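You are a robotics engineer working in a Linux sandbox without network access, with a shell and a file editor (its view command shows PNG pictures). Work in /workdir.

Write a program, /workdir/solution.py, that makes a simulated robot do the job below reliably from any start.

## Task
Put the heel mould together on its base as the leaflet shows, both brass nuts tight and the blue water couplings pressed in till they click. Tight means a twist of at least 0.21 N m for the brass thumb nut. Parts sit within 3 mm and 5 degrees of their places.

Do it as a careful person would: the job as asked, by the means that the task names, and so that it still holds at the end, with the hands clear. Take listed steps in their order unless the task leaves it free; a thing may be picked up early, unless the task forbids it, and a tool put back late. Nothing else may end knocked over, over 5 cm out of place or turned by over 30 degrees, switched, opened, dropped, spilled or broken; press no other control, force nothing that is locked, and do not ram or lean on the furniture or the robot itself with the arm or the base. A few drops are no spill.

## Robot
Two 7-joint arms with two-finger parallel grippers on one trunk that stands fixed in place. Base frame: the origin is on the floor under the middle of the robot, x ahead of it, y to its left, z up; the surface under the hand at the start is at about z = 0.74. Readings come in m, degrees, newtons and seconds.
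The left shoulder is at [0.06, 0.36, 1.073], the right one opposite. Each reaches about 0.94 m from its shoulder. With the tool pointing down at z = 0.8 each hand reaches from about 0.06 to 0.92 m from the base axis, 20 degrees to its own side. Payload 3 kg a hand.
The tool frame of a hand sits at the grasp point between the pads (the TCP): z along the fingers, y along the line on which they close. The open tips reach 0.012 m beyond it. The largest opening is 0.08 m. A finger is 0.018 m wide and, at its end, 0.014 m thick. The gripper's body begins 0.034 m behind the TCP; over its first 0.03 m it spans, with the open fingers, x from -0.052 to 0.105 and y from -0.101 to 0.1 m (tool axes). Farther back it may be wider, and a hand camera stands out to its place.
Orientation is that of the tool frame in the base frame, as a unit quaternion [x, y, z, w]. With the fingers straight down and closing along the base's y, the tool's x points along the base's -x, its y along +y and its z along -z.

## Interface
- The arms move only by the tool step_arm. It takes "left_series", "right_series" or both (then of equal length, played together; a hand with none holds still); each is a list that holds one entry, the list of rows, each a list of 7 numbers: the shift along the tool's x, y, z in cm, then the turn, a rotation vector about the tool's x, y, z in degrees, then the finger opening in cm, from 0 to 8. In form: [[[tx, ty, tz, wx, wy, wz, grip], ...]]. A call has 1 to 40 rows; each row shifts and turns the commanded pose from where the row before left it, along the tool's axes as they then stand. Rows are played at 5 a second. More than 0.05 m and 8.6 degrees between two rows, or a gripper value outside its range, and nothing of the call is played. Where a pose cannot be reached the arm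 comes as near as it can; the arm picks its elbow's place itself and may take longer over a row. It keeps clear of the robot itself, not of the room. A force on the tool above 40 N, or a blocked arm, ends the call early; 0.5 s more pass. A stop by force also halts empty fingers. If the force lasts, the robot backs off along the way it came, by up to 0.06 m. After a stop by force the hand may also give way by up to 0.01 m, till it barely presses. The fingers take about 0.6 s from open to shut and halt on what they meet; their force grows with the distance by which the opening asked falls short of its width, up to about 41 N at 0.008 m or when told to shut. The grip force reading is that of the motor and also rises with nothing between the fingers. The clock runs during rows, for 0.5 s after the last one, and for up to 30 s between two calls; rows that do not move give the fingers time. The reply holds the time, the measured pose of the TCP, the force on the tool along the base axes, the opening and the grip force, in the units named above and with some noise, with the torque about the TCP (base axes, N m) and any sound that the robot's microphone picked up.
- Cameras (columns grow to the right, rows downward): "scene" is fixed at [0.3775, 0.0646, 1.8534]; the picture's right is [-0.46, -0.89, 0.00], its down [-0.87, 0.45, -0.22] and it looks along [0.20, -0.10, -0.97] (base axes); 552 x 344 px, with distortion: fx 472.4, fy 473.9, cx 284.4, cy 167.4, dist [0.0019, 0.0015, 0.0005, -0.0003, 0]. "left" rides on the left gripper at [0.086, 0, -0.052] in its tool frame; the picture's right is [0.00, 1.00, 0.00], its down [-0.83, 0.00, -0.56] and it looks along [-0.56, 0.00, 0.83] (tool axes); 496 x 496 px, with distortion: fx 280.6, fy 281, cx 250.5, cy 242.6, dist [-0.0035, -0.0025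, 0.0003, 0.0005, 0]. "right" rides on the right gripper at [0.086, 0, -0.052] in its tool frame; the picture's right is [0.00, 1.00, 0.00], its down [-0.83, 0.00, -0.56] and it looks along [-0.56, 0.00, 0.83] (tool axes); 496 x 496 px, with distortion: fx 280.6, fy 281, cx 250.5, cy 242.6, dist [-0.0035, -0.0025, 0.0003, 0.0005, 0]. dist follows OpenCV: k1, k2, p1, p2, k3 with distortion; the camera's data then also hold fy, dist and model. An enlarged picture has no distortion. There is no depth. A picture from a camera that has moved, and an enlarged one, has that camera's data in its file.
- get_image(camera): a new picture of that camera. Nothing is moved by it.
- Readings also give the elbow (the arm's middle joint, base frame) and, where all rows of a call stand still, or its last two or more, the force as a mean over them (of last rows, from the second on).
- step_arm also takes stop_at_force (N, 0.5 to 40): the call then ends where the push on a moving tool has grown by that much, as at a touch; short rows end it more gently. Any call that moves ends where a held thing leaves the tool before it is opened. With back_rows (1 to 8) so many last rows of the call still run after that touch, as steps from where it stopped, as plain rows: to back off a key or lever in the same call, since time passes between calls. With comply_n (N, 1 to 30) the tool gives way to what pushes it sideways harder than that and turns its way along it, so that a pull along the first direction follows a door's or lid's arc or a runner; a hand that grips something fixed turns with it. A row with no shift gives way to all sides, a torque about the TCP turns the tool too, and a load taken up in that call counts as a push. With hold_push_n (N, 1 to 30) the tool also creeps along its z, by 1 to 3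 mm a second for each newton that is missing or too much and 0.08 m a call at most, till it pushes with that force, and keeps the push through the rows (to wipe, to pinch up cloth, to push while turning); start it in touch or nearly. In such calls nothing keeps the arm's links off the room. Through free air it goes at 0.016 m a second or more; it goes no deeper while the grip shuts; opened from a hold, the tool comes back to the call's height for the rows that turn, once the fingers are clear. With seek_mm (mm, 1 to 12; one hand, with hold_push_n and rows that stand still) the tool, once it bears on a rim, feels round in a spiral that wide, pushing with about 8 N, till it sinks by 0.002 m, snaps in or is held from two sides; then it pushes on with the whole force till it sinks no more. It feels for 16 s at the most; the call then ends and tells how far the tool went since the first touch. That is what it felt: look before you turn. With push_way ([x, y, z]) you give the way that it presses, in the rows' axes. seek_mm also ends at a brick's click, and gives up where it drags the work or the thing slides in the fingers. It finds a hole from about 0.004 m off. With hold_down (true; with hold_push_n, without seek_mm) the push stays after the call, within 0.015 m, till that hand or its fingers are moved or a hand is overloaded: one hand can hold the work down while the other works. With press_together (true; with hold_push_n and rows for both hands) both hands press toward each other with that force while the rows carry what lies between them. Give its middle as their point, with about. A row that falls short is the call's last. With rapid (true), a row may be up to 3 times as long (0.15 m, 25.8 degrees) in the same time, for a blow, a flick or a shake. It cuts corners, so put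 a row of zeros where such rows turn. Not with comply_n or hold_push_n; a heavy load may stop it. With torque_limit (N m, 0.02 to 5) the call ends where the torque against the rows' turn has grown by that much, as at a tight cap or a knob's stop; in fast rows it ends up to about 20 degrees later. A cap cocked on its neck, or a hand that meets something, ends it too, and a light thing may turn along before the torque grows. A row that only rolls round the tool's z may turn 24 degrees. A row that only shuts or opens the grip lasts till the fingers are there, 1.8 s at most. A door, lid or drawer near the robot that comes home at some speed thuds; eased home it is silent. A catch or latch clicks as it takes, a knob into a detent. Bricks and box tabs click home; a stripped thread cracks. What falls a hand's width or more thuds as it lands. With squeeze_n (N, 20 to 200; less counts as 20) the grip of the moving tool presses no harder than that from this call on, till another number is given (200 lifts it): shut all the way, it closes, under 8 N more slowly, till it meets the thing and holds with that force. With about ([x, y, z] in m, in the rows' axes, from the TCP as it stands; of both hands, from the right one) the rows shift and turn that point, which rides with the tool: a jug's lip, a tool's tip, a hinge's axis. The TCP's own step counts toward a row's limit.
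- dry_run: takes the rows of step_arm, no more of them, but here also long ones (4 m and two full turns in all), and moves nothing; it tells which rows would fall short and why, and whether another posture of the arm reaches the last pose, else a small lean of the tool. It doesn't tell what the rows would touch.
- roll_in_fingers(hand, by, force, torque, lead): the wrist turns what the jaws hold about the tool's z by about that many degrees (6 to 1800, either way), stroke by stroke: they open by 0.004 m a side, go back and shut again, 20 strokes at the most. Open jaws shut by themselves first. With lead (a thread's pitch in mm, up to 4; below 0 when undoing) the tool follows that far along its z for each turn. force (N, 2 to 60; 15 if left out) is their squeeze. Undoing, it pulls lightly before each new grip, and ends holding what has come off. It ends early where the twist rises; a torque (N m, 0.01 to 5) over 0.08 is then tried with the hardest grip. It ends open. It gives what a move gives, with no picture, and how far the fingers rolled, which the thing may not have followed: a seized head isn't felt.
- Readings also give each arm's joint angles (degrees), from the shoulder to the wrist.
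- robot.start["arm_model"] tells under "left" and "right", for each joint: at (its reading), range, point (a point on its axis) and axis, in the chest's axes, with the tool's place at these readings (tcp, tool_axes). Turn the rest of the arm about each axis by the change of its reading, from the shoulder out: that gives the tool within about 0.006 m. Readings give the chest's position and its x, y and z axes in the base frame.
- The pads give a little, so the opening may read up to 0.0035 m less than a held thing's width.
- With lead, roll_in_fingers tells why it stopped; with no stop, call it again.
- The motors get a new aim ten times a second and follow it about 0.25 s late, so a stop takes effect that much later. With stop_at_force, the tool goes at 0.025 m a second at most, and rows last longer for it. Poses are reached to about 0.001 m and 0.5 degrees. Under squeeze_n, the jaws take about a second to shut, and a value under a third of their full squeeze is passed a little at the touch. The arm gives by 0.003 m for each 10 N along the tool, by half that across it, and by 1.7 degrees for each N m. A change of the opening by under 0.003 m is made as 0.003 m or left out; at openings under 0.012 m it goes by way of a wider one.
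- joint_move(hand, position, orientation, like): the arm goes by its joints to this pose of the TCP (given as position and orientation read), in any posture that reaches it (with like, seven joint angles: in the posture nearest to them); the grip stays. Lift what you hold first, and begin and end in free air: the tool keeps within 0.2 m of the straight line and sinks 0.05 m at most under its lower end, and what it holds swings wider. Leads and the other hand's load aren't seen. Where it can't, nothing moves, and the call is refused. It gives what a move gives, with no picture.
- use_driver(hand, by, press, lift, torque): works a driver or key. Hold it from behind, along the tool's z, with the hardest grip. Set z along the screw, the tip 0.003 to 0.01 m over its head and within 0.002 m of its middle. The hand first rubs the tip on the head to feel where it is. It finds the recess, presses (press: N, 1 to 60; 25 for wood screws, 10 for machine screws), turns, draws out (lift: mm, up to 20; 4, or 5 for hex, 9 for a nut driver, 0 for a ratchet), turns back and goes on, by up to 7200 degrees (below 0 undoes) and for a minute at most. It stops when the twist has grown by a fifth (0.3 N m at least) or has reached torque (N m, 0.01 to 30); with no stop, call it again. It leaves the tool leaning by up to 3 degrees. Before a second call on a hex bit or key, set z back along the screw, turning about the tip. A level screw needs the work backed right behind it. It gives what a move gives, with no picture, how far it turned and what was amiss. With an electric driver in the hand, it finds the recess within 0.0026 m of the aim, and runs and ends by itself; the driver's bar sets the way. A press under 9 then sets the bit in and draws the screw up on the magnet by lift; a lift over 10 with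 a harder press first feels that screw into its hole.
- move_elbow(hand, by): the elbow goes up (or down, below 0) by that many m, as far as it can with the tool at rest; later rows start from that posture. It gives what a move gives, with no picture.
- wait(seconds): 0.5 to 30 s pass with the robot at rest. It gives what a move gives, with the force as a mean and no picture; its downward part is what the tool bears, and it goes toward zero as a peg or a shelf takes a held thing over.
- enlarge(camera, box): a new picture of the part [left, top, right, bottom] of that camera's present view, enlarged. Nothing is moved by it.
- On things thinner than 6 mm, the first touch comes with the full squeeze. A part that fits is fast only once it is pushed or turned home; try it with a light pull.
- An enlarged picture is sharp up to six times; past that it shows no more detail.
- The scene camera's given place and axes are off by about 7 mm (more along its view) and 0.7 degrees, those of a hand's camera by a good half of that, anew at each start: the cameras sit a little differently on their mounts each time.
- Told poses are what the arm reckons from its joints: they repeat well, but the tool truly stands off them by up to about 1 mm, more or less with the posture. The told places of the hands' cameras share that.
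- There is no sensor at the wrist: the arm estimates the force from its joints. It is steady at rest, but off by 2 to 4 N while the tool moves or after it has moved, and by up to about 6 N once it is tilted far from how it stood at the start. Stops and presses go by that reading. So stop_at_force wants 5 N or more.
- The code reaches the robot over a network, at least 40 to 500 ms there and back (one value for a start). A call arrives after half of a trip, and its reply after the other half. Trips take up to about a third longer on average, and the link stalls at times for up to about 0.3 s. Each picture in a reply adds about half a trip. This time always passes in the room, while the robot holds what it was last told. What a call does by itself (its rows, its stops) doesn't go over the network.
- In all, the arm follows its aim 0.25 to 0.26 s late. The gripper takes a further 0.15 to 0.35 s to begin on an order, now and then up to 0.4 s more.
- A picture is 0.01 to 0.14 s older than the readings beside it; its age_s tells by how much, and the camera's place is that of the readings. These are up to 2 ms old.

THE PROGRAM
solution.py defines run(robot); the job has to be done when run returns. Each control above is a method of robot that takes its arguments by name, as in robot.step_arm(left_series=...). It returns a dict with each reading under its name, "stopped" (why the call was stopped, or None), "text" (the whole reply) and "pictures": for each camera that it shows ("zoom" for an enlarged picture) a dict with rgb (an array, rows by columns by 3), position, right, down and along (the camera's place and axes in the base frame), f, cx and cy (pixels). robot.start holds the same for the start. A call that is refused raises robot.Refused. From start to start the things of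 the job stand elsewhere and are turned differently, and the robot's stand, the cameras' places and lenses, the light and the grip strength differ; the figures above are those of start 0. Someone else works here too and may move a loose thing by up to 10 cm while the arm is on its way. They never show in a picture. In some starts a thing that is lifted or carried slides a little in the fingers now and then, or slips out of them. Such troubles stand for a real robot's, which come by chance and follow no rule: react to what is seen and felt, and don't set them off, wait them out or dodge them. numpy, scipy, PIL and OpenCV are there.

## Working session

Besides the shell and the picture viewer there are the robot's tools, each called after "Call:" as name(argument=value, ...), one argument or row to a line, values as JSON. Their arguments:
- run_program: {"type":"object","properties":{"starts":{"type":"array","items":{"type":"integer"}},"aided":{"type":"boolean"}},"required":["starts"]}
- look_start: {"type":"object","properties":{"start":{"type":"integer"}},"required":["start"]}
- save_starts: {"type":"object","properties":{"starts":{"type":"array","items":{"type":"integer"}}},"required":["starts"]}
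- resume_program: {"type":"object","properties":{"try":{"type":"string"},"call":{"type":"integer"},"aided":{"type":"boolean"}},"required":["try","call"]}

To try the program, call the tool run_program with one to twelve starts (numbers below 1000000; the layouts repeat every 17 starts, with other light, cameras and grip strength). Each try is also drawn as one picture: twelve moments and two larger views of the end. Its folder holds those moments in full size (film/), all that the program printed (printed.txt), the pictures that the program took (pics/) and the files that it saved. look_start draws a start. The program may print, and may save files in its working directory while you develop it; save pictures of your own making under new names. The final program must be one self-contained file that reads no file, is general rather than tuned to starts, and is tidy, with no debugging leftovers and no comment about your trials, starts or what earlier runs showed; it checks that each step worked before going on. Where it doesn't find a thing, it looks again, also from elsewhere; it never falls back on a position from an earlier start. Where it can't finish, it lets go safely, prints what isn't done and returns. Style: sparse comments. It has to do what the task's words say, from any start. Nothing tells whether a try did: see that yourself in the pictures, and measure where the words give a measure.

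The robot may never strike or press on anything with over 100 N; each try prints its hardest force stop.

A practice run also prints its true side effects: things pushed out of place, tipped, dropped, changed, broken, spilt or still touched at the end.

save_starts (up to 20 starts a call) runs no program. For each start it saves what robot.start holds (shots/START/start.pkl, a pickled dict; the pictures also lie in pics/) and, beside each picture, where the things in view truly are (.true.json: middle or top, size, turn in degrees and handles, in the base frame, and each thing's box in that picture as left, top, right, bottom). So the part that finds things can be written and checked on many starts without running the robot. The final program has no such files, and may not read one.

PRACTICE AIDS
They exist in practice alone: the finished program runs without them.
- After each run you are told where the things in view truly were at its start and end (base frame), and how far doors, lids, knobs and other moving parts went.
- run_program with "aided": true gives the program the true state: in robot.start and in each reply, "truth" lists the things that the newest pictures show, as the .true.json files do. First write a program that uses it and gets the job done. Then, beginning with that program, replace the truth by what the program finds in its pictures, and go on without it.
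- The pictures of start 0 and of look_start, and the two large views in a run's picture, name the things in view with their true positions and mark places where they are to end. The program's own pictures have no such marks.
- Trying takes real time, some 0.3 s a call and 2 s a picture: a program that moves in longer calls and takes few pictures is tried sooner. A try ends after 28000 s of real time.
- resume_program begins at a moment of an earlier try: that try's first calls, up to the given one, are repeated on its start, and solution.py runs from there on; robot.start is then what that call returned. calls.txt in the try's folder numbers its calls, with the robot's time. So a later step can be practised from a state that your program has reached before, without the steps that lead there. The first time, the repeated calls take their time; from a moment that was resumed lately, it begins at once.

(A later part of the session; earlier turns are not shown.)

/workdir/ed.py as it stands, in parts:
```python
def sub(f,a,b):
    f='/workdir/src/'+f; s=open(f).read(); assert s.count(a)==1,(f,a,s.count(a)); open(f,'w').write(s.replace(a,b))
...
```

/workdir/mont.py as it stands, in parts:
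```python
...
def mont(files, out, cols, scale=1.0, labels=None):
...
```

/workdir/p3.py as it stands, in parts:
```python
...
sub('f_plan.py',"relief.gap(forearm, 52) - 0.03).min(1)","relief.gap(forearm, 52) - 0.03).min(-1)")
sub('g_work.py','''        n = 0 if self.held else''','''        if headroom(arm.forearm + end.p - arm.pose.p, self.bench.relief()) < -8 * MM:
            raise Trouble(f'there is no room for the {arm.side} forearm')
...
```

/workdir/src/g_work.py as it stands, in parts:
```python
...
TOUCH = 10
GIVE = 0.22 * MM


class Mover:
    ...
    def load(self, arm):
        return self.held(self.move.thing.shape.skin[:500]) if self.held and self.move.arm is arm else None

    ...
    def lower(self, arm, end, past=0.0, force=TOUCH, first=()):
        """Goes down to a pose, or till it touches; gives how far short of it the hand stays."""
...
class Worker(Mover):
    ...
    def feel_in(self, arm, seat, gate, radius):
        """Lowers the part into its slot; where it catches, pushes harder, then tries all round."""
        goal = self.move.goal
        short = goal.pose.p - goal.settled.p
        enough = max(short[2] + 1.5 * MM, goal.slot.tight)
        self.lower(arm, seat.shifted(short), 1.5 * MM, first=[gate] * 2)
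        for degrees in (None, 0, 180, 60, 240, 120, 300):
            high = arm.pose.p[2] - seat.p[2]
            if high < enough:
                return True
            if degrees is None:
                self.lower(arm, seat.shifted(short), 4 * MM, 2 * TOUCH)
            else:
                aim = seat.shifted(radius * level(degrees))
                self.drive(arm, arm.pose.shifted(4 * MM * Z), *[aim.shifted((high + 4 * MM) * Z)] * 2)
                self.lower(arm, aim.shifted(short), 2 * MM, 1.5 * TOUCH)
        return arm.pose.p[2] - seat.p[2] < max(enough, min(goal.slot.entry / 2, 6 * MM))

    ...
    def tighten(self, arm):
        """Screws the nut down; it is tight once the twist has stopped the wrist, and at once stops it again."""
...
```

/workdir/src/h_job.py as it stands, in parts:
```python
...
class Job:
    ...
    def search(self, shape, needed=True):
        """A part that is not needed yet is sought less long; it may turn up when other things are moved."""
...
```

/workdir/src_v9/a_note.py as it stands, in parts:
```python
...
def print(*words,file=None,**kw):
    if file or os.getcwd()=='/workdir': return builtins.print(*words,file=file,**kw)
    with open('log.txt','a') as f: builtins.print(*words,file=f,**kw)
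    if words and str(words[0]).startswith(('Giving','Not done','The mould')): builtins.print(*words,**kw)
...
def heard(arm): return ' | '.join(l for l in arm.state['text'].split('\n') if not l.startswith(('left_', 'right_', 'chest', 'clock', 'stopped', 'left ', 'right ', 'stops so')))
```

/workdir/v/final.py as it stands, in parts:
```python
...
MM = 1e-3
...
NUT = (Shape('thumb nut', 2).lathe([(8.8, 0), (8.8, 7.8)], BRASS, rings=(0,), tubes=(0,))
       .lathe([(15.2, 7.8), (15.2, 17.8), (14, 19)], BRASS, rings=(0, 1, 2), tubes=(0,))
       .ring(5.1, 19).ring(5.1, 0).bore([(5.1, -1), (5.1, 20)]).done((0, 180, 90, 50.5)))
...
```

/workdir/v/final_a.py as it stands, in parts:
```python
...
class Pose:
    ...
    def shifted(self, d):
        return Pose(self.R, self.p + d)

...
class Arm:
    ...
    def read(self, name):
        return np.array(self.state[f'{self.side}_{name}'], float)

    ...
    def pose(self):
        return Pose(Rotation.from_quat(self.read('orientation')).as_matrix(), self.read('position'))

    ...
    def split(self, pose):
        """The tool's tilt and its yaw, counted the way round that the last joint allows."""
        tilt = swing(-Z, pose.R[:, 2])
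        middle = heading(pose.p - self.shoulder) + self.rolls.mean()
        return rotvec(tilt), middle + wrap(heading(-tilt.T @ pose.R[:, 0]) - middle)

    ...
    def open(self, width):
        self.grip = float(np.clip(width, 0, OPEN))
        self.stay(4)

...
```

```bash
cd /workdir; for t in $(ls -d runs/028_* runs/029_* runs/032_* runs/043_*); do grep -h -A12 "^== thumb nut.* to thumb nut" $t/log.txt | sed -n '/host/,/roll/p' | grep -E "lower|roll" | cut -c1-110 | sed 's/stopped in row [0-9]* .*/TOUCH/; s/the force on the tool.*/STOP/' | awk '/roll/{if(!r){printf "%s\n",substr($0,1,28)};r=1;next}{r=0; printf "%s |",$0}' ; done | sed 's/  */ /g' | cut -c1-260 | head -70
```

```text
 lower [-0.1 0.2 0.3] [-0.1 -0.2 0.8] None | lower [ 0.6 -0.1 7.9] [-0.1 0.6 1.4] TOUCH | roll [0.3 0.4 6.2] None fi
 lower [-0.1 0.9 -0.5] [-0.4 -1.2 -1.2] None | lower [1.3 1. 7.4] [ 1.2 2.1 -1. ] TOUCH | roll [1.3 0.2 4.6] None fi
 lower [-1. 0.1 -0.2] [ 0.5 0.8 -1.1] None | lower [ 0.2 -0.6 7.6] [ 1.7 -1.6 -0.9] TOUCH | roll [-0.6 -1.3 3.9] None
 lower [ 0.8 -0.5 -0.2] [ 2.2 -0.8 -0.2] None | lower [-0.3 -0. 7.4] [1.4 0.6 1. ] TOUCH | roll [-1.3 -1.5 4.4] None
 lower [0.1 1. 0.3] [-1.5 -1. 1.2] None | lower [-0. -0.3 7.5] [ 0.6 -1.9 2.4] TOUCH | roll [-1. 1.7 4.5] None
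 lower [-0.4 -0.3 0.4] [ 0. -2.3 0. ] None | lower [-0.4 -0.3 7.6] [-1.7 -2.2 0.2] TOUCH | roll [-1. 0.2 3.8] None
 lower [-0. -0.1 -0.1] [-0.7 0.4 1.2] None | lower [ 0.6 -0.2 7.6] [-1. 0. 2.] TOUCH | roll [ 0.7 -0.1 4.3] None
 lower [ 0.1 0.1 -0.6] [0.2 0.1 0.9] None | lower [0.6 0.6 7.3] [ 0. -0.9 1.1] TOUCH | roll [0.7 0.9 3.3] None fi
 lower [ 0.2 -0.2 0.2] [-1. -1.3 -1.5] None | lower [-0.3 0.4 7.7] [-1.3 -0.4 -1.3] TOUCH | roll [-0.1 0.5 4.5] None
 lower [ 0.5 -0.6 0.7] [-0.3 -0.3 -2.2] None | lower [0.7 0.1 7.8] [ 0.4 -0.4 0. ] TOUCH | roll [1. 0.2 2.9] None fi
 lower [0.1 0.5 0.2] [ 0.5 1.3 -1.2] None hardest press of base, trunk or arm so far: 45 N | stops so far: 7 | lower [0.7 0.5 7.8] [-0.4 0.1 -0.1] TOUCH | roll [0.7 0.3 4.4] None ha
 lower [-0.4 0.3 -0.1] [-0.2 -1.5 0.1] None hardest press of base, trunk or arm so far: 45 N | stops so far | lower [0.9 0.5 8.1] [ 2.2 -0.3 0.5] TOUCH | roll [ 1.7 -0.1 5.1] None
 lower [-0.4 -0.8 -0.3] [-0.7 -0.3 0.3] None | lower [0.4 0. 8.2] [-1.3 -0.7 0.3] TOUCH | roll [ 0.9 -0.4 3.2] None
 lower [ 0.4 -0.2 0.5] [ 1.3 -0.3 0.5] None | lower [-0. 0.4 7.7] [2.2 0.5 2. ] TOUCH | roll [0.4 0.1 4.5] None fi
 lower [-0.1 -0.4 0.3] [ 0.3 0.5 -0.6] None | lower [0.7 0.4 7.9] [0.3 0.8 0.2] TOUCH | roll [1.4 1.1 7.6] None fi
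 lower [-0.6 -0.2 -0.6] [-2. 0. 1.3] None | lower [ 0.5 0.6 14.3] [-2.4 -1.2 1.2] TOUCH | lower [-0.3 0.7 6.4] [-2.5 1.2 2.7] TOUCH | roll [-1.1 -0.2 3.4] None
 lower [0.9 0.1 0.7] [-1.9 0.9 0.5] None | lower [-0.3 -0.5 7.5] [-2.3 2.4 0.6] TOUCH | roll [-0.1 -0.8 5.4] None
 lower [-0.4 0.4 -0.7] [-1. 0.2 0.4] None | lower [-0.1 -0.6 7.5] [-0.2 -1.4 2.2] TOUCH | roll [ 0.6 -0.9 5.1] None
 lower [-0.3 -0.3 0.1] [ 2.7 -0.7 -1.7] None | lower [0.7 0. 7.3] [ 0.4 -0.3 -0.1] TOUCH | roll [0.3 0.1 5.4] None fi
 lower [-0.3 -0.4 0.4] [-1. 1.6 1.9] None | lower [-0.2 0.7 7.5] [-1.8 1.3 1.7] TOUCH | roll [-0.6 0.4 5.3] None
 lower [ 0.1 -1.1 0.6] [ 0.9 0.3 -2.8] None | lower [ 1.1 -1.3 8.1] [ 2.8 -2.5 -3.5] TOUCH | roll [ 1.5 -1.4 4.1] None
 lower [-0.5 0.1 -0.1] [ 0.6 -0.7 0. ] None | lower [-0.1 -0.2 6.6] [ 0.8 -2.7 -0.3] TOUCH | roll [-0.6 0.8 3.4] None
 lower [ 0.5 -0.4 0.3] [-0.3 0.3 0.3] None | lower [ 0.3 -0.5 7.9] [ 0.9 -0.4 0.8] TOUCH | roll [ 0.6 -1. 4.5] None
 lower [ 0.7 -0. -0.3] [-1.7 -1. -0.4] None | lower [ 0.5 -0.5 7.4] [-1.2 -3.2 1.1] TOUCH | roll [1.4 1.3 3.1] None fi
 lower [-0.3 0.2 0.4] [-0.6 0.6 0.1] None | lower [-0.4 -0.3 7.7] [0.3 2.3 0.2] TOUCH | roll [-1.2 1.2 4.5] None
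 lower [ 0. 0.2 -0.2] [-1.4 -0.3 -1.7] None | lower [-0.4 0.6 7.3] [-0.9 -0.2 -1.4] TOUCH | roll [-1.1 0.2 4.2] None
 lower [-0.1 -0.1 -0.2] [ 0.5 -0.9 -1.1] None | lower [-0.8 -0.6 7.8] [-2.6 -3.8 -0.3] TOUCH | roll [-0.3 -0.9 5.1] None
 lower [-0.6 0.4 -0.2] [ 1.3 -2.4 -3.2] None | lower [ 0.1 -0.4 15.1] [-0.6 0.6 -0.3] TOUCH | lower [0.3 0.4 6.1] [ 0. -0.2 0.5] TOUCH | roll [-1.5 -1.5 3.3] None
 lower [-0.4 0.1 -0.2] [ 0.3 -1.1 1.3] None | lower [ 0.7 -0.2 7.8] [ 0.6 -2. 0.8] TOUCH | roll [ 1.3 -0.9 3.5] None
 lower [-0.3 1. 0.3] [ 1.3 -1.1 0.6] None | lower [0.7 0.8 7.8] [2.2 1.6 0.7] TOUCH | roll [ 1.9 -0. 4.5] None
 lower [0.5 0.9 0. ] [ 1. 0.6 -1. ] None | lower [-1.5 0.2 7.9] [-1.2 1. -0.8] TOUCH | roll [-0.2 2. 5.6] None
 lower [ 0.3 -0.1 0.3] [ 1.2 0.9 -0.4] None | lower [-0. 0.2 14.9] [0.2 0.3 0.4] TOUCH | lower [-0.3 1.2 13. ] [-1.6 2.9 -0.6] TOUCH | lower [ 0.8 -1. 15. ] [-0.4 0.6 0.5] TOUCH | lower [0.6 1.1 6.8] [2.4 3.8 0.6] TOUCH | roll [-0.8 1.2 4.4] None
 lower [ 0.5 -0.4 0.3] [ 2. 0.2 -1. ] None | lower [ 0.8 -0. 7.7] [ 4.8 -1.6 0.1] TOUCH | roll [ 1.4 -1.1 3.8] None
 lower [-0. 0. 0.4] [-3. -0.3 0. ] None | lower [-0.6 -0.9 7.4] [-1.9 -0.5 -0.1] TOUCH | roll [-0.2 -1.4 3.6] None
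 lower [ 0.2 -0.1 -0.3] [0. 0.8 0. ] None | lower [-0. 0. 7.] [0.2 1.6 1. ] TOUCH | roll [2.4 2. 4.1] None fi
 lower [-0.2 0. -0.1] [-0.3 0.9 0.1] None | lower [0.6 0.2 7.6] [-0.1 0.7 1. ] TOUCH | roll [1. 0.6 3.4] None fi
 lower [ 0.7 -0.2 0.1] [-1. -0.2 -1.8] None | lower [ 0.3 0.2 -0.9] [-2. -0.8 -0.7] None | lower [-0.3 0.1 -0.3] [-1.7 0. -0.9] None | lower [-0.2 0.6 5.7] [ 0. -0.9 0.7] TOUCH | roll [-0.5 -0.9 2.5] None
 lower [-0.4 0. -0. ] [-0.6 -0.1 -1.2] None | lower [0.5 0.9 7.7] [-1.2 -0.9 0.6] TOUCH | roll [-0.3 1.4 4.1] None
 lower [ 0.4 -0.2 0.4] [ 0.4 -0.6 0.3] None | lower [0. 0.1 7.9] [-0.2 -0.4 0.7] TOUCH | roll [ 0.2 -0.4 4.4] None
 lower [-0.2 -0.2 -0.7] [-0.4 0.2 1.3] None | lower [ 0.8 -0.6 8. ] [ 4.5 -0.5 0.4] TOUCH | roll [1.4 0. 4.3] None fi
 lower [ 0.3 -0. -0.2] [1. 0. 0.6] None | lower [ 0.1 -0.5 8. ] [ 0.1 -1.4 -1. ] TOUCH | roll [ 0.9 -0.8 5.7] None
 lower [0.3 0.3 0.3] [ 0.6 0.5 -0.6] None | lower [ 0.3 -0.2 8.2] [ 1.4 -1. 0. ] TOUCH | roll [0.2 0.5 4.1] None fi
 lower [-0. -0.1 -0.2] [0.6 1.9 1.4] None | lower [0.4 0.1 7.9] [2.2 2.6 2.1] TOUCH | roll [2.2 0.8 4.5] None fi
 lower [-0. 0.2 0.7] [ 0.9 1. -0.3] None | lower [-0. 0.1 7.6] [ 1.7 1.1 -0.2] TOUCH | roll [-0.2 -1. 5.6] None
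 lower [-0.1 -0.5 -0.5] [ 0. -0.8 0.8] None | lower [-0.1 0.5 7.7] [-0.5 -0.7 0.8] TOUCH | roll [-0.8 -0.6 3. ] None
 lower [-0.2 -0.2 0.7] [1.8 1.2 2.5] None | lower [-0.7 -0. 8. ] [1.5 0.2 0.8] TOUCH | roll [-0.3 -0.1 4.5] None
 lower [-0.4 0.2 0. ] [ 1.4 -0.2 -1.1] None | lower [ 0.5 -0. 8. ] [ 0.6 1.7 -1. ] TOUCH | roll [0.8 0.5 4.2] None fi
 lower [ 0.2 -0.6 -0.2] [-0.6 -0.1 -2.3] None | lower [ 1. -0.5 7.6] [ 3.9 -3. 0.8] TOUCH | roll [ 5. -4.3 3.4] None
 lower [-0.5 -0.4 -0.4] [0.8 0.4 0. ] None | lower [-0.1 -0.5 14.3] [-1.6 0.9 -1.6] TOUCH | lower [-0.7 0.1 7.9] [-3.9 2. -0.7] TOUCH | roll [-1.3 0.3 4.1] None
 lower [ 0.5 0.6 -1. ] [-1.6 1.7 1.2] None | lower [-0.3 0.2 7.7] [-1.8 0.7 -0.7] TOUCH | roll [-1.1 -0.5 3.5] None
 lower [-0.1 0.5 -0. ] [-1. 0.1 -1.8] None | lower [ 0.5 0.6 14.8] [-1. -0.8 -3.1] TOUCH | lower [-0.4 -0.3 7.8] [-0.7 -2.8 -3. ] TOUCH | roll [-0.6 1.2 5. ] None
 lower [-0.2 -0.3 -0.6] [-0.5 -0.2 -1.7] None | lower [ 0.2 -0.4 8. ] [ 1.7 -0.2 -0.4] TOUCH | roll [-0.3 -0.2 3.5] None
 lower [ 0.3 -0.3 -0.4] [-0.5 -1.2 0.1] None | lower [-0.4 0.8 7.6] [-0.4 -0.5 0.5] TOUCH | roll [3.9 5.3 4.9] None fi
 lower [0.3 0. 0.6] [ 0.7 -1.2 -1.9] None | lower [-0.2 0.7 7.9] [ 0.1 -0.1 -1.2] TOUCH | roll [-0.2 -0.1 5.4] None
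 lower [ 0. -0.2 -0.5] [ 1.3 -0.1 -0.1] None | lower [-0.6 0.4 7.8] [ 2.1 0.5 -0.5] TOUCH | roll [-0.6 -0.2 3.8] None
 lower [ 0. -0.1 -0.4] [-0.3 -0.7 1.1] None | lower [-0.1 -0.5 8.1] [-0.4 -1.8 1.1] TOUCH | roll [-0.6 -0.9 5.6] None
 lower [ 0.5 -0.8 -0.1] [ 2.1 -0.9 2.6] None | lower [ 0.6 -0.3 8. ] [ 5.2 -1.8 2.8] TOUCH | roll [ 1. -0.2 5.1] None
 lower [-0.2 -0. -0.2] [ 0. -1.1 0.1] None | lower [ 0.2 -0.1 8.4] [0.2 0.3 1.8] TOUCH | roll [ 0.1 -0.3 5.5] None
 lower [0.1 0.1 0.3] [ 2.5 -0.3 -1. ] None | lower [-0. 0.3 7.7] [ 1. -0.6 -1. ] TOUCH | roll [-0.1 -0. 5.6] None
```

```bash
cd /workdir; python3 - <<'EOF'
import glob,re
for f in sorted(glob.glob('runs/0[234]*_start*/log.txt')):
    if int(f[5:8])<26: continue
    L=open(f).read().split('\n'); head=''; n=0; prev=''
    for i,l in enumerate(L):
        if l.startswith('=='): head=l[3:60]
        m=re.search(r'passed its limit at (\d+) N',l)
        if m and not (l.strip().startswith('lower') and 'STOP' in L[i-1]) and not l.startswith('Retrying'):
            nxt=L[i+1].strip()[:42] if 'STOP' in l else l.strip()[:42]
            print(f[5:-8],m.group(1),'|',re.sub(r'\[.*?\]','',head)[:34],'|',re.sub(' +',' ',L[i-1].strip())[:34],'|',re.sub(' +',' ',nxt))
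EOF
```

```text
026_start77 40 | secure water coupling at +64 mm 3. | HEARD heard: snap | stops so far:  | lower [2.8 0.2 0.1] [2.6 0.8 4.6] stopped 
028_start80 40 | secure sprue bush at +32 mm 7.34 0 | push 0.0 [-11. -8.6 29.7] None | Retrying: the right hand was stopped in ro
028_start81 45 | secure sprue bush at -32 mm 7.87 0 | push -0.5 [-12.2 5. 29.7] None | lower [ 0.7 1. -0.4] [-2.1 -1.7 5.9] st
028_start84 40 | cavity block  to cavity block at + | lower [-0.9 0.7 4.9] [-1.3 1.1 1.5 | lower [1.3 0.1 4.9] [ 1.6 1.3 -0.2] stopp
028_start84 44 | secure sprue bush at +32 mm 9.06 0 | push -0.5 [-7.5 5.1 29.9] None har | lower [ 2.9 1.4 -0.3] [4.4 2.6 4.5] stopp
028_start84 40 | water coupling  to water coupling  | lower [-0.4 1.1 1.6] [-2.8 -1.8 -0 | push -3.8 [-3.1 -0.2 2.8] stopped in row 
029_start86 42 | secure water coupling at -64 mm 2. | push -0.3 [-8.7 5.9 27.5] None | lower [ 2.8 -1.4 1.8] [-3.2 3.4 5.1] st
029_start86 42 | secure water coupling at -64 mm 0. | push -0.4 [-11. 4.7 27.5] None sto | lower [ 2.8 -0.7 1.1] [-3. 2.2 1.6] st
029_start86 43 | secure water coupling at -64 mm 0. | push -0.5 [-10.3 6.9 28.8] None st | lower [ 2.5 -1. 0.2] [-1.5 1.8 3.6] st
029_start91 40 | thumb nut  to thumb nut at +128 mm | lower [ 0.1 -0.4 15.1] [-0.6 0.6 - | lower [0.3 0.4 6.1] [ 0. -0.2 0.5] stopp
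029_start91 40 | secure water coupling at +64 mm 2. | HEARD heard: snap | stops so far:  | lower [ 2.7 -2. 0.2] [-0.9 1.6 2.3] st
029_start91 54 | secure water coupling at -64 mm 4. | HEARD heard: snap | stops so far:  | lower [ 2.4 -0.5 0.9] [-4.3 3.4 -0.5] st
032_start100 40 | water coupling  to water coupling  | push [-0.1 0.1 -5.4] [-8. 2.9 24.5 | Retrying: the left hand was stopped in row
032_start98 40 | cover plate  to  left  | s002 in hand 0.88 1 [-0.5 -0.2 -0. | lower [ 1.1 -0.7 0.9] [ 0.3 2.1 -4. ] st
035_start102 40 | cavity block  to cavity block at + | found cavity block [ 0.5492 -0.014 | verify cavity block [ 0.726 -0.022 0.754]
035_start86 40 | secure locking block at +69 mm 0.0 | push [-0.1 0. 0. ] [-0.2 0.5 14.5] | Retrying: the left hand was stopped in row
035_start86 40 | secure locking block at +69 mm 0.0 | push [0. 0.3 0. ] [ 1. 1.2 14.9] [ | Retrying: the left hand was stopped in row
035_start90 40 | secure water coupling at +64 mm 1. | push [ 1.7 0.2 -1.6] [-4.5 -3.5 28 | Retrying: the right hand was stopped in ro
043_start100 40 | thumb nut  to  l | s002 in hand 0.89 1 [ 0.3 0.1 -0.4 | lower [ 1.4 -0.3 0.1] [-0.3 1. 0.3] st
043_start87 40 | thumb nut  to thumb nut at -128 mm | roll [-1.1 -0.5 3.5] None fingers  | roll [-2.9 -1.3 2.7] the force on the too
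044_start89 40 | pull core pin  left 0 yaw 45 lean  | lower [ 0.8 -1.1 2. ] [ 0. -2.5 6. | pulled [ 1.7 -9.7 4.7] [-0.4 0.2 -0.4] s
044_start89 40 | pull core pin  left 0 yaw 45 lean  | STOP stopped in row 9 (left hand): | pulled [ 1.7 -9.7 4.7] [-0.4 0.2 -0.4] s
```

```bash
cd /workdir && cat > /tmp/e.py <<'EOF'
from ed import *
sub('g_work.py','''        """Lowers the part into its slot; where it catches, pushes harder, then tries all round."""
        goal = self.move.goal
        short = goal.pose.p - goal.settled.p
''','''        """Lowers the part into its slot, a nut only onto its thread; where it catches, pushes harder, then tries all round."""
        goal = self.move.goal
        short = THREAD * Z if goal.slot.shape is NUT else goal.pose.p - goal.settled.p
''')
sub('g_work.py',"GIVE = 0.22 * MM\n","GIVE = 0.22 * MM\nTHREAD = 7.5 * MM\n")
EOF
PYTHONPATH=. python3 /tmp/e.py
cat > e14.py <<'EOF'

def run(robot):
    st = dict(robot.start); s0 = pickle.load(open('/workdir/shots/0/start.pkl', 'rb'))
    st.setdefault('arm_model', s0['arm_model']); st['pictures'] = s0['pictures']
    class R: start = st
    job = Job(R); arm = job.arms[0]; arm.robot = robot; arm.grip = 0; W = job.worker
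    seat = Pose(arm.pose.R, (0.6351, 0.0824, 0.8542))
    r = arm.go(seat.shifted((THREAD - 4 * MM) * Z), step=2 * MM, stop_at_force=20)
    builtins.print(((arm.pose.p - seat.p) / MM).round(1), arm.read('ft_force'), r['stopped'])
    builtins.print(W.tighten(arm), ((arm.pose.p - seat.p) / MM).round(1), heard(arm))
EOF
./build.sh e14.py
```

```text
(no output)
```

Call:
resume_program(
  try="045_start110",
  call=550,
)

```text
start 110: the program ran to its end; ended at 1120 s after 5 calls; force stops 0; side effects: none; picture: runs/054_start110/film.png
truly, at the start (base frame, m): mould cover plate middle [0.776, -0.067, 0.748], turned -88.0 degrees; core pin middle [0.715, -0.076, 0.758], turned 78.0 degrees; cavity block middle [0.399, -0.022, 0.766], turned -62.0 degrees; cavity block middle [0.612, 0.188, 0.766], turned 110.0 degrees; brass locking block middle [0.516, 0.204, 0.761], turned 140.0 degrees; seat core middle [0.316, 0.083, 0.748], turned -2.0 degrees; guide pillar middle [0.831, 0.235, 0.792], turned -93.0 degrees; copper sprue bush middle [0.633, -0.011, 0.762], turned -88.0 degrees; core pin middle [0.703, -0.177, 0.758], turned -59.0 degrees; cavity block middle [0.453, -0.155, 0.766], turned -54.0 degrees; cavity block middle [0.854, -0.359, 0.766], turned -100.0 degrees; brass locking block middle [0.71, -0.253, 0.761], turned 78.0 degrees; seat core middle [0.353, -0.212, 0.748], turned -114.0 degrees; guide pillar middle [0.732, -0.316, 0.792], turned -95.0 degrees; copper sprue bush middle [0.755, -0.395, 0.756], turned 17.0 degrees; brass thumb nut middle [0.494, 0.127, 0.749], turned -131.0 degrees
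truly, at the end (base frame, m): mould cover plate middle [0.636, -0.046, 0.831], turned -90.0 degrees; cavity block middle [0.635, -0.027, 0.786], turned -90.0 degrees; cavity block middle [0.635, -0.062, 0.786], turned 90.0 degrees; brass locking block middle [0.635, 0.023, 0.781], turned 90.0 degrees; seat core middle [0.634, -0.012, 0.815], turned -2.0 degrees; guide pillar middle [0.635, 0.051, 0.794], turned -165.0 degrees; copper sprue bush middle [0.415, 0.078, 0.756], turned -119.0 degrees; cavity block middle [0.635, -0.091, 0.786], turned -90.0 degrees; cavity block middle [0.635, 0.002, 0.786], turned 90.0 degrees; brass locking block middle [0.635, -0.113, 0.781], turned 90.0 degrees; seat core middle [0.635, -0.077, 0.815], turned -159.0 degrees; guide pillar middle [0.635, -0.141, 0.794], turned -119.0 degrees; copper sprue bush middle [0.755, -0.395, 0.756], turned 17.0 degrees; brass thumb nut middle [0.635, 0.083, 0.845], turned 10.0 degrees; water coupling middle [0.599, 0.25, 0.748], turned -144.0 degrees; brass thumb nut middle [0.427, -0.3, 0.749], turned -34.0 degrees
[ 0.5  0.3 13. ] [ 0.8 -1.2 -0.7] stopped in row 6 (left hand): the force on the tool changed by as much as was asked; the commanded pose now lies on the row's line, as far along as the tool got
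True [-0.4 -0.1  7.8] fingers rolled: 1.0 | strokes: 2
```

```bash
cd /workdir && cat > /tmp/e.py <<'EOF'
from ed import *
sub('g_work.py',"        short = THREAD * Z if goal.slot.shape is NUT else goal.pose.p - goal.settled.p\n","        short, past = (THREAD * Z, 0) if goal.slot.shape is NUT else (goal.pose.p - goal.settled.p, 2 * MM)\n")
sub('g_work.py',"self.lower(arm, seat.shifted(short), 4 * MM, 2 * TOUCH)","self.lower(arm, seat.shifted(short), 2 * past, 2 * TOUCH)")
sub('g_work.py',"self.lower(arm, aim.shifted(short), 2 * MM, 1.5 * TOUCH)","self.lower(arm, aim.shifted(short), past, 1.5 * TOUCH)")
sub('g_work.py',"THREAD = 7.5 * MM","THREAD = 8 * MM")
EOF
PYTHONPATH=. python3 /tmp/e.py; python3 final.py; python3 unused.py solution.py; awk 'length>140{print FILENAME": "FNR": "length}' solution.py; grep -n "def feel_in" -A19 solution.py; cp solution.py v/final_b.py
cat > ends.py <<'EOF'
import sys,glob,numpy as np
from PIL import Image
from mont import mont
ims=[];lab=[]
for d in sorted(glob.glob(f'runs/{sys.argv[1]}_*')):
    im=Image.open(sorted(glob.glob(d+'/film/*.png'))[-1]).convert('RGB'); w,h=im.size
    ims.append(np.array(im)); lab.append(d[5:])
print(w,h); mont(ims,'v/a.png',3,float(sys.argv[2]),lab)
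EOF
python3 ends.py 045 0.8
```

```text
unused def run
unused local scan total
1829:    def feel_in(self, arm, seat, gate, radius):
1830-        """Lowers the part into its slot, a nut only onto its thread; where it catches, pushes harder, then tries all round."""
1831-        goal = self.move.goal
1832-        short, past = (THREAD * Z, 0) if goal.slot.shape is NUT else (goal.pose.p - goal.settled.p, 2 * MM)
1833-        enough = max(short[2] + 1.5 * MM, goal.slot.tight)
1834-        self.lower(arm, seat.shifted(short), 1.5 * MM, first=[gate] * 2)
1835-        for degrees in (None, 0, 180, 60, 240, 120, 300):
1836-            high = arm.pose.p[2] - seat.p[2]
1837-            if high < enough:
1838-                return True
1839-            if degrees is None:
1840-                self.lower(arm, seat.shifted(short), 2 * past, 2 * TOUCH)
1841-            else:
1842-                aim = seat.shifted(radius * level(degrees))
1843-                self.drive(arm, arm.pose.shifted(4 * MM * Z), *[aim.shifted((high + 4 * MM) * Z)] * 2)
1844-                self.lower(arm, aim.shifted(short), past, 1.5 * TOUCH)
1845-        return arm.pose.p[2] - seat.p[2] < max(enough, min(goal.slot.entry / 2, 6 * MM))
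1846-
1847-    def push(self, arm, force):
1848-        """Presses down till the hand sinks no more. Under load it strays aside and cants the part, so it yields to that force;
640 400
```

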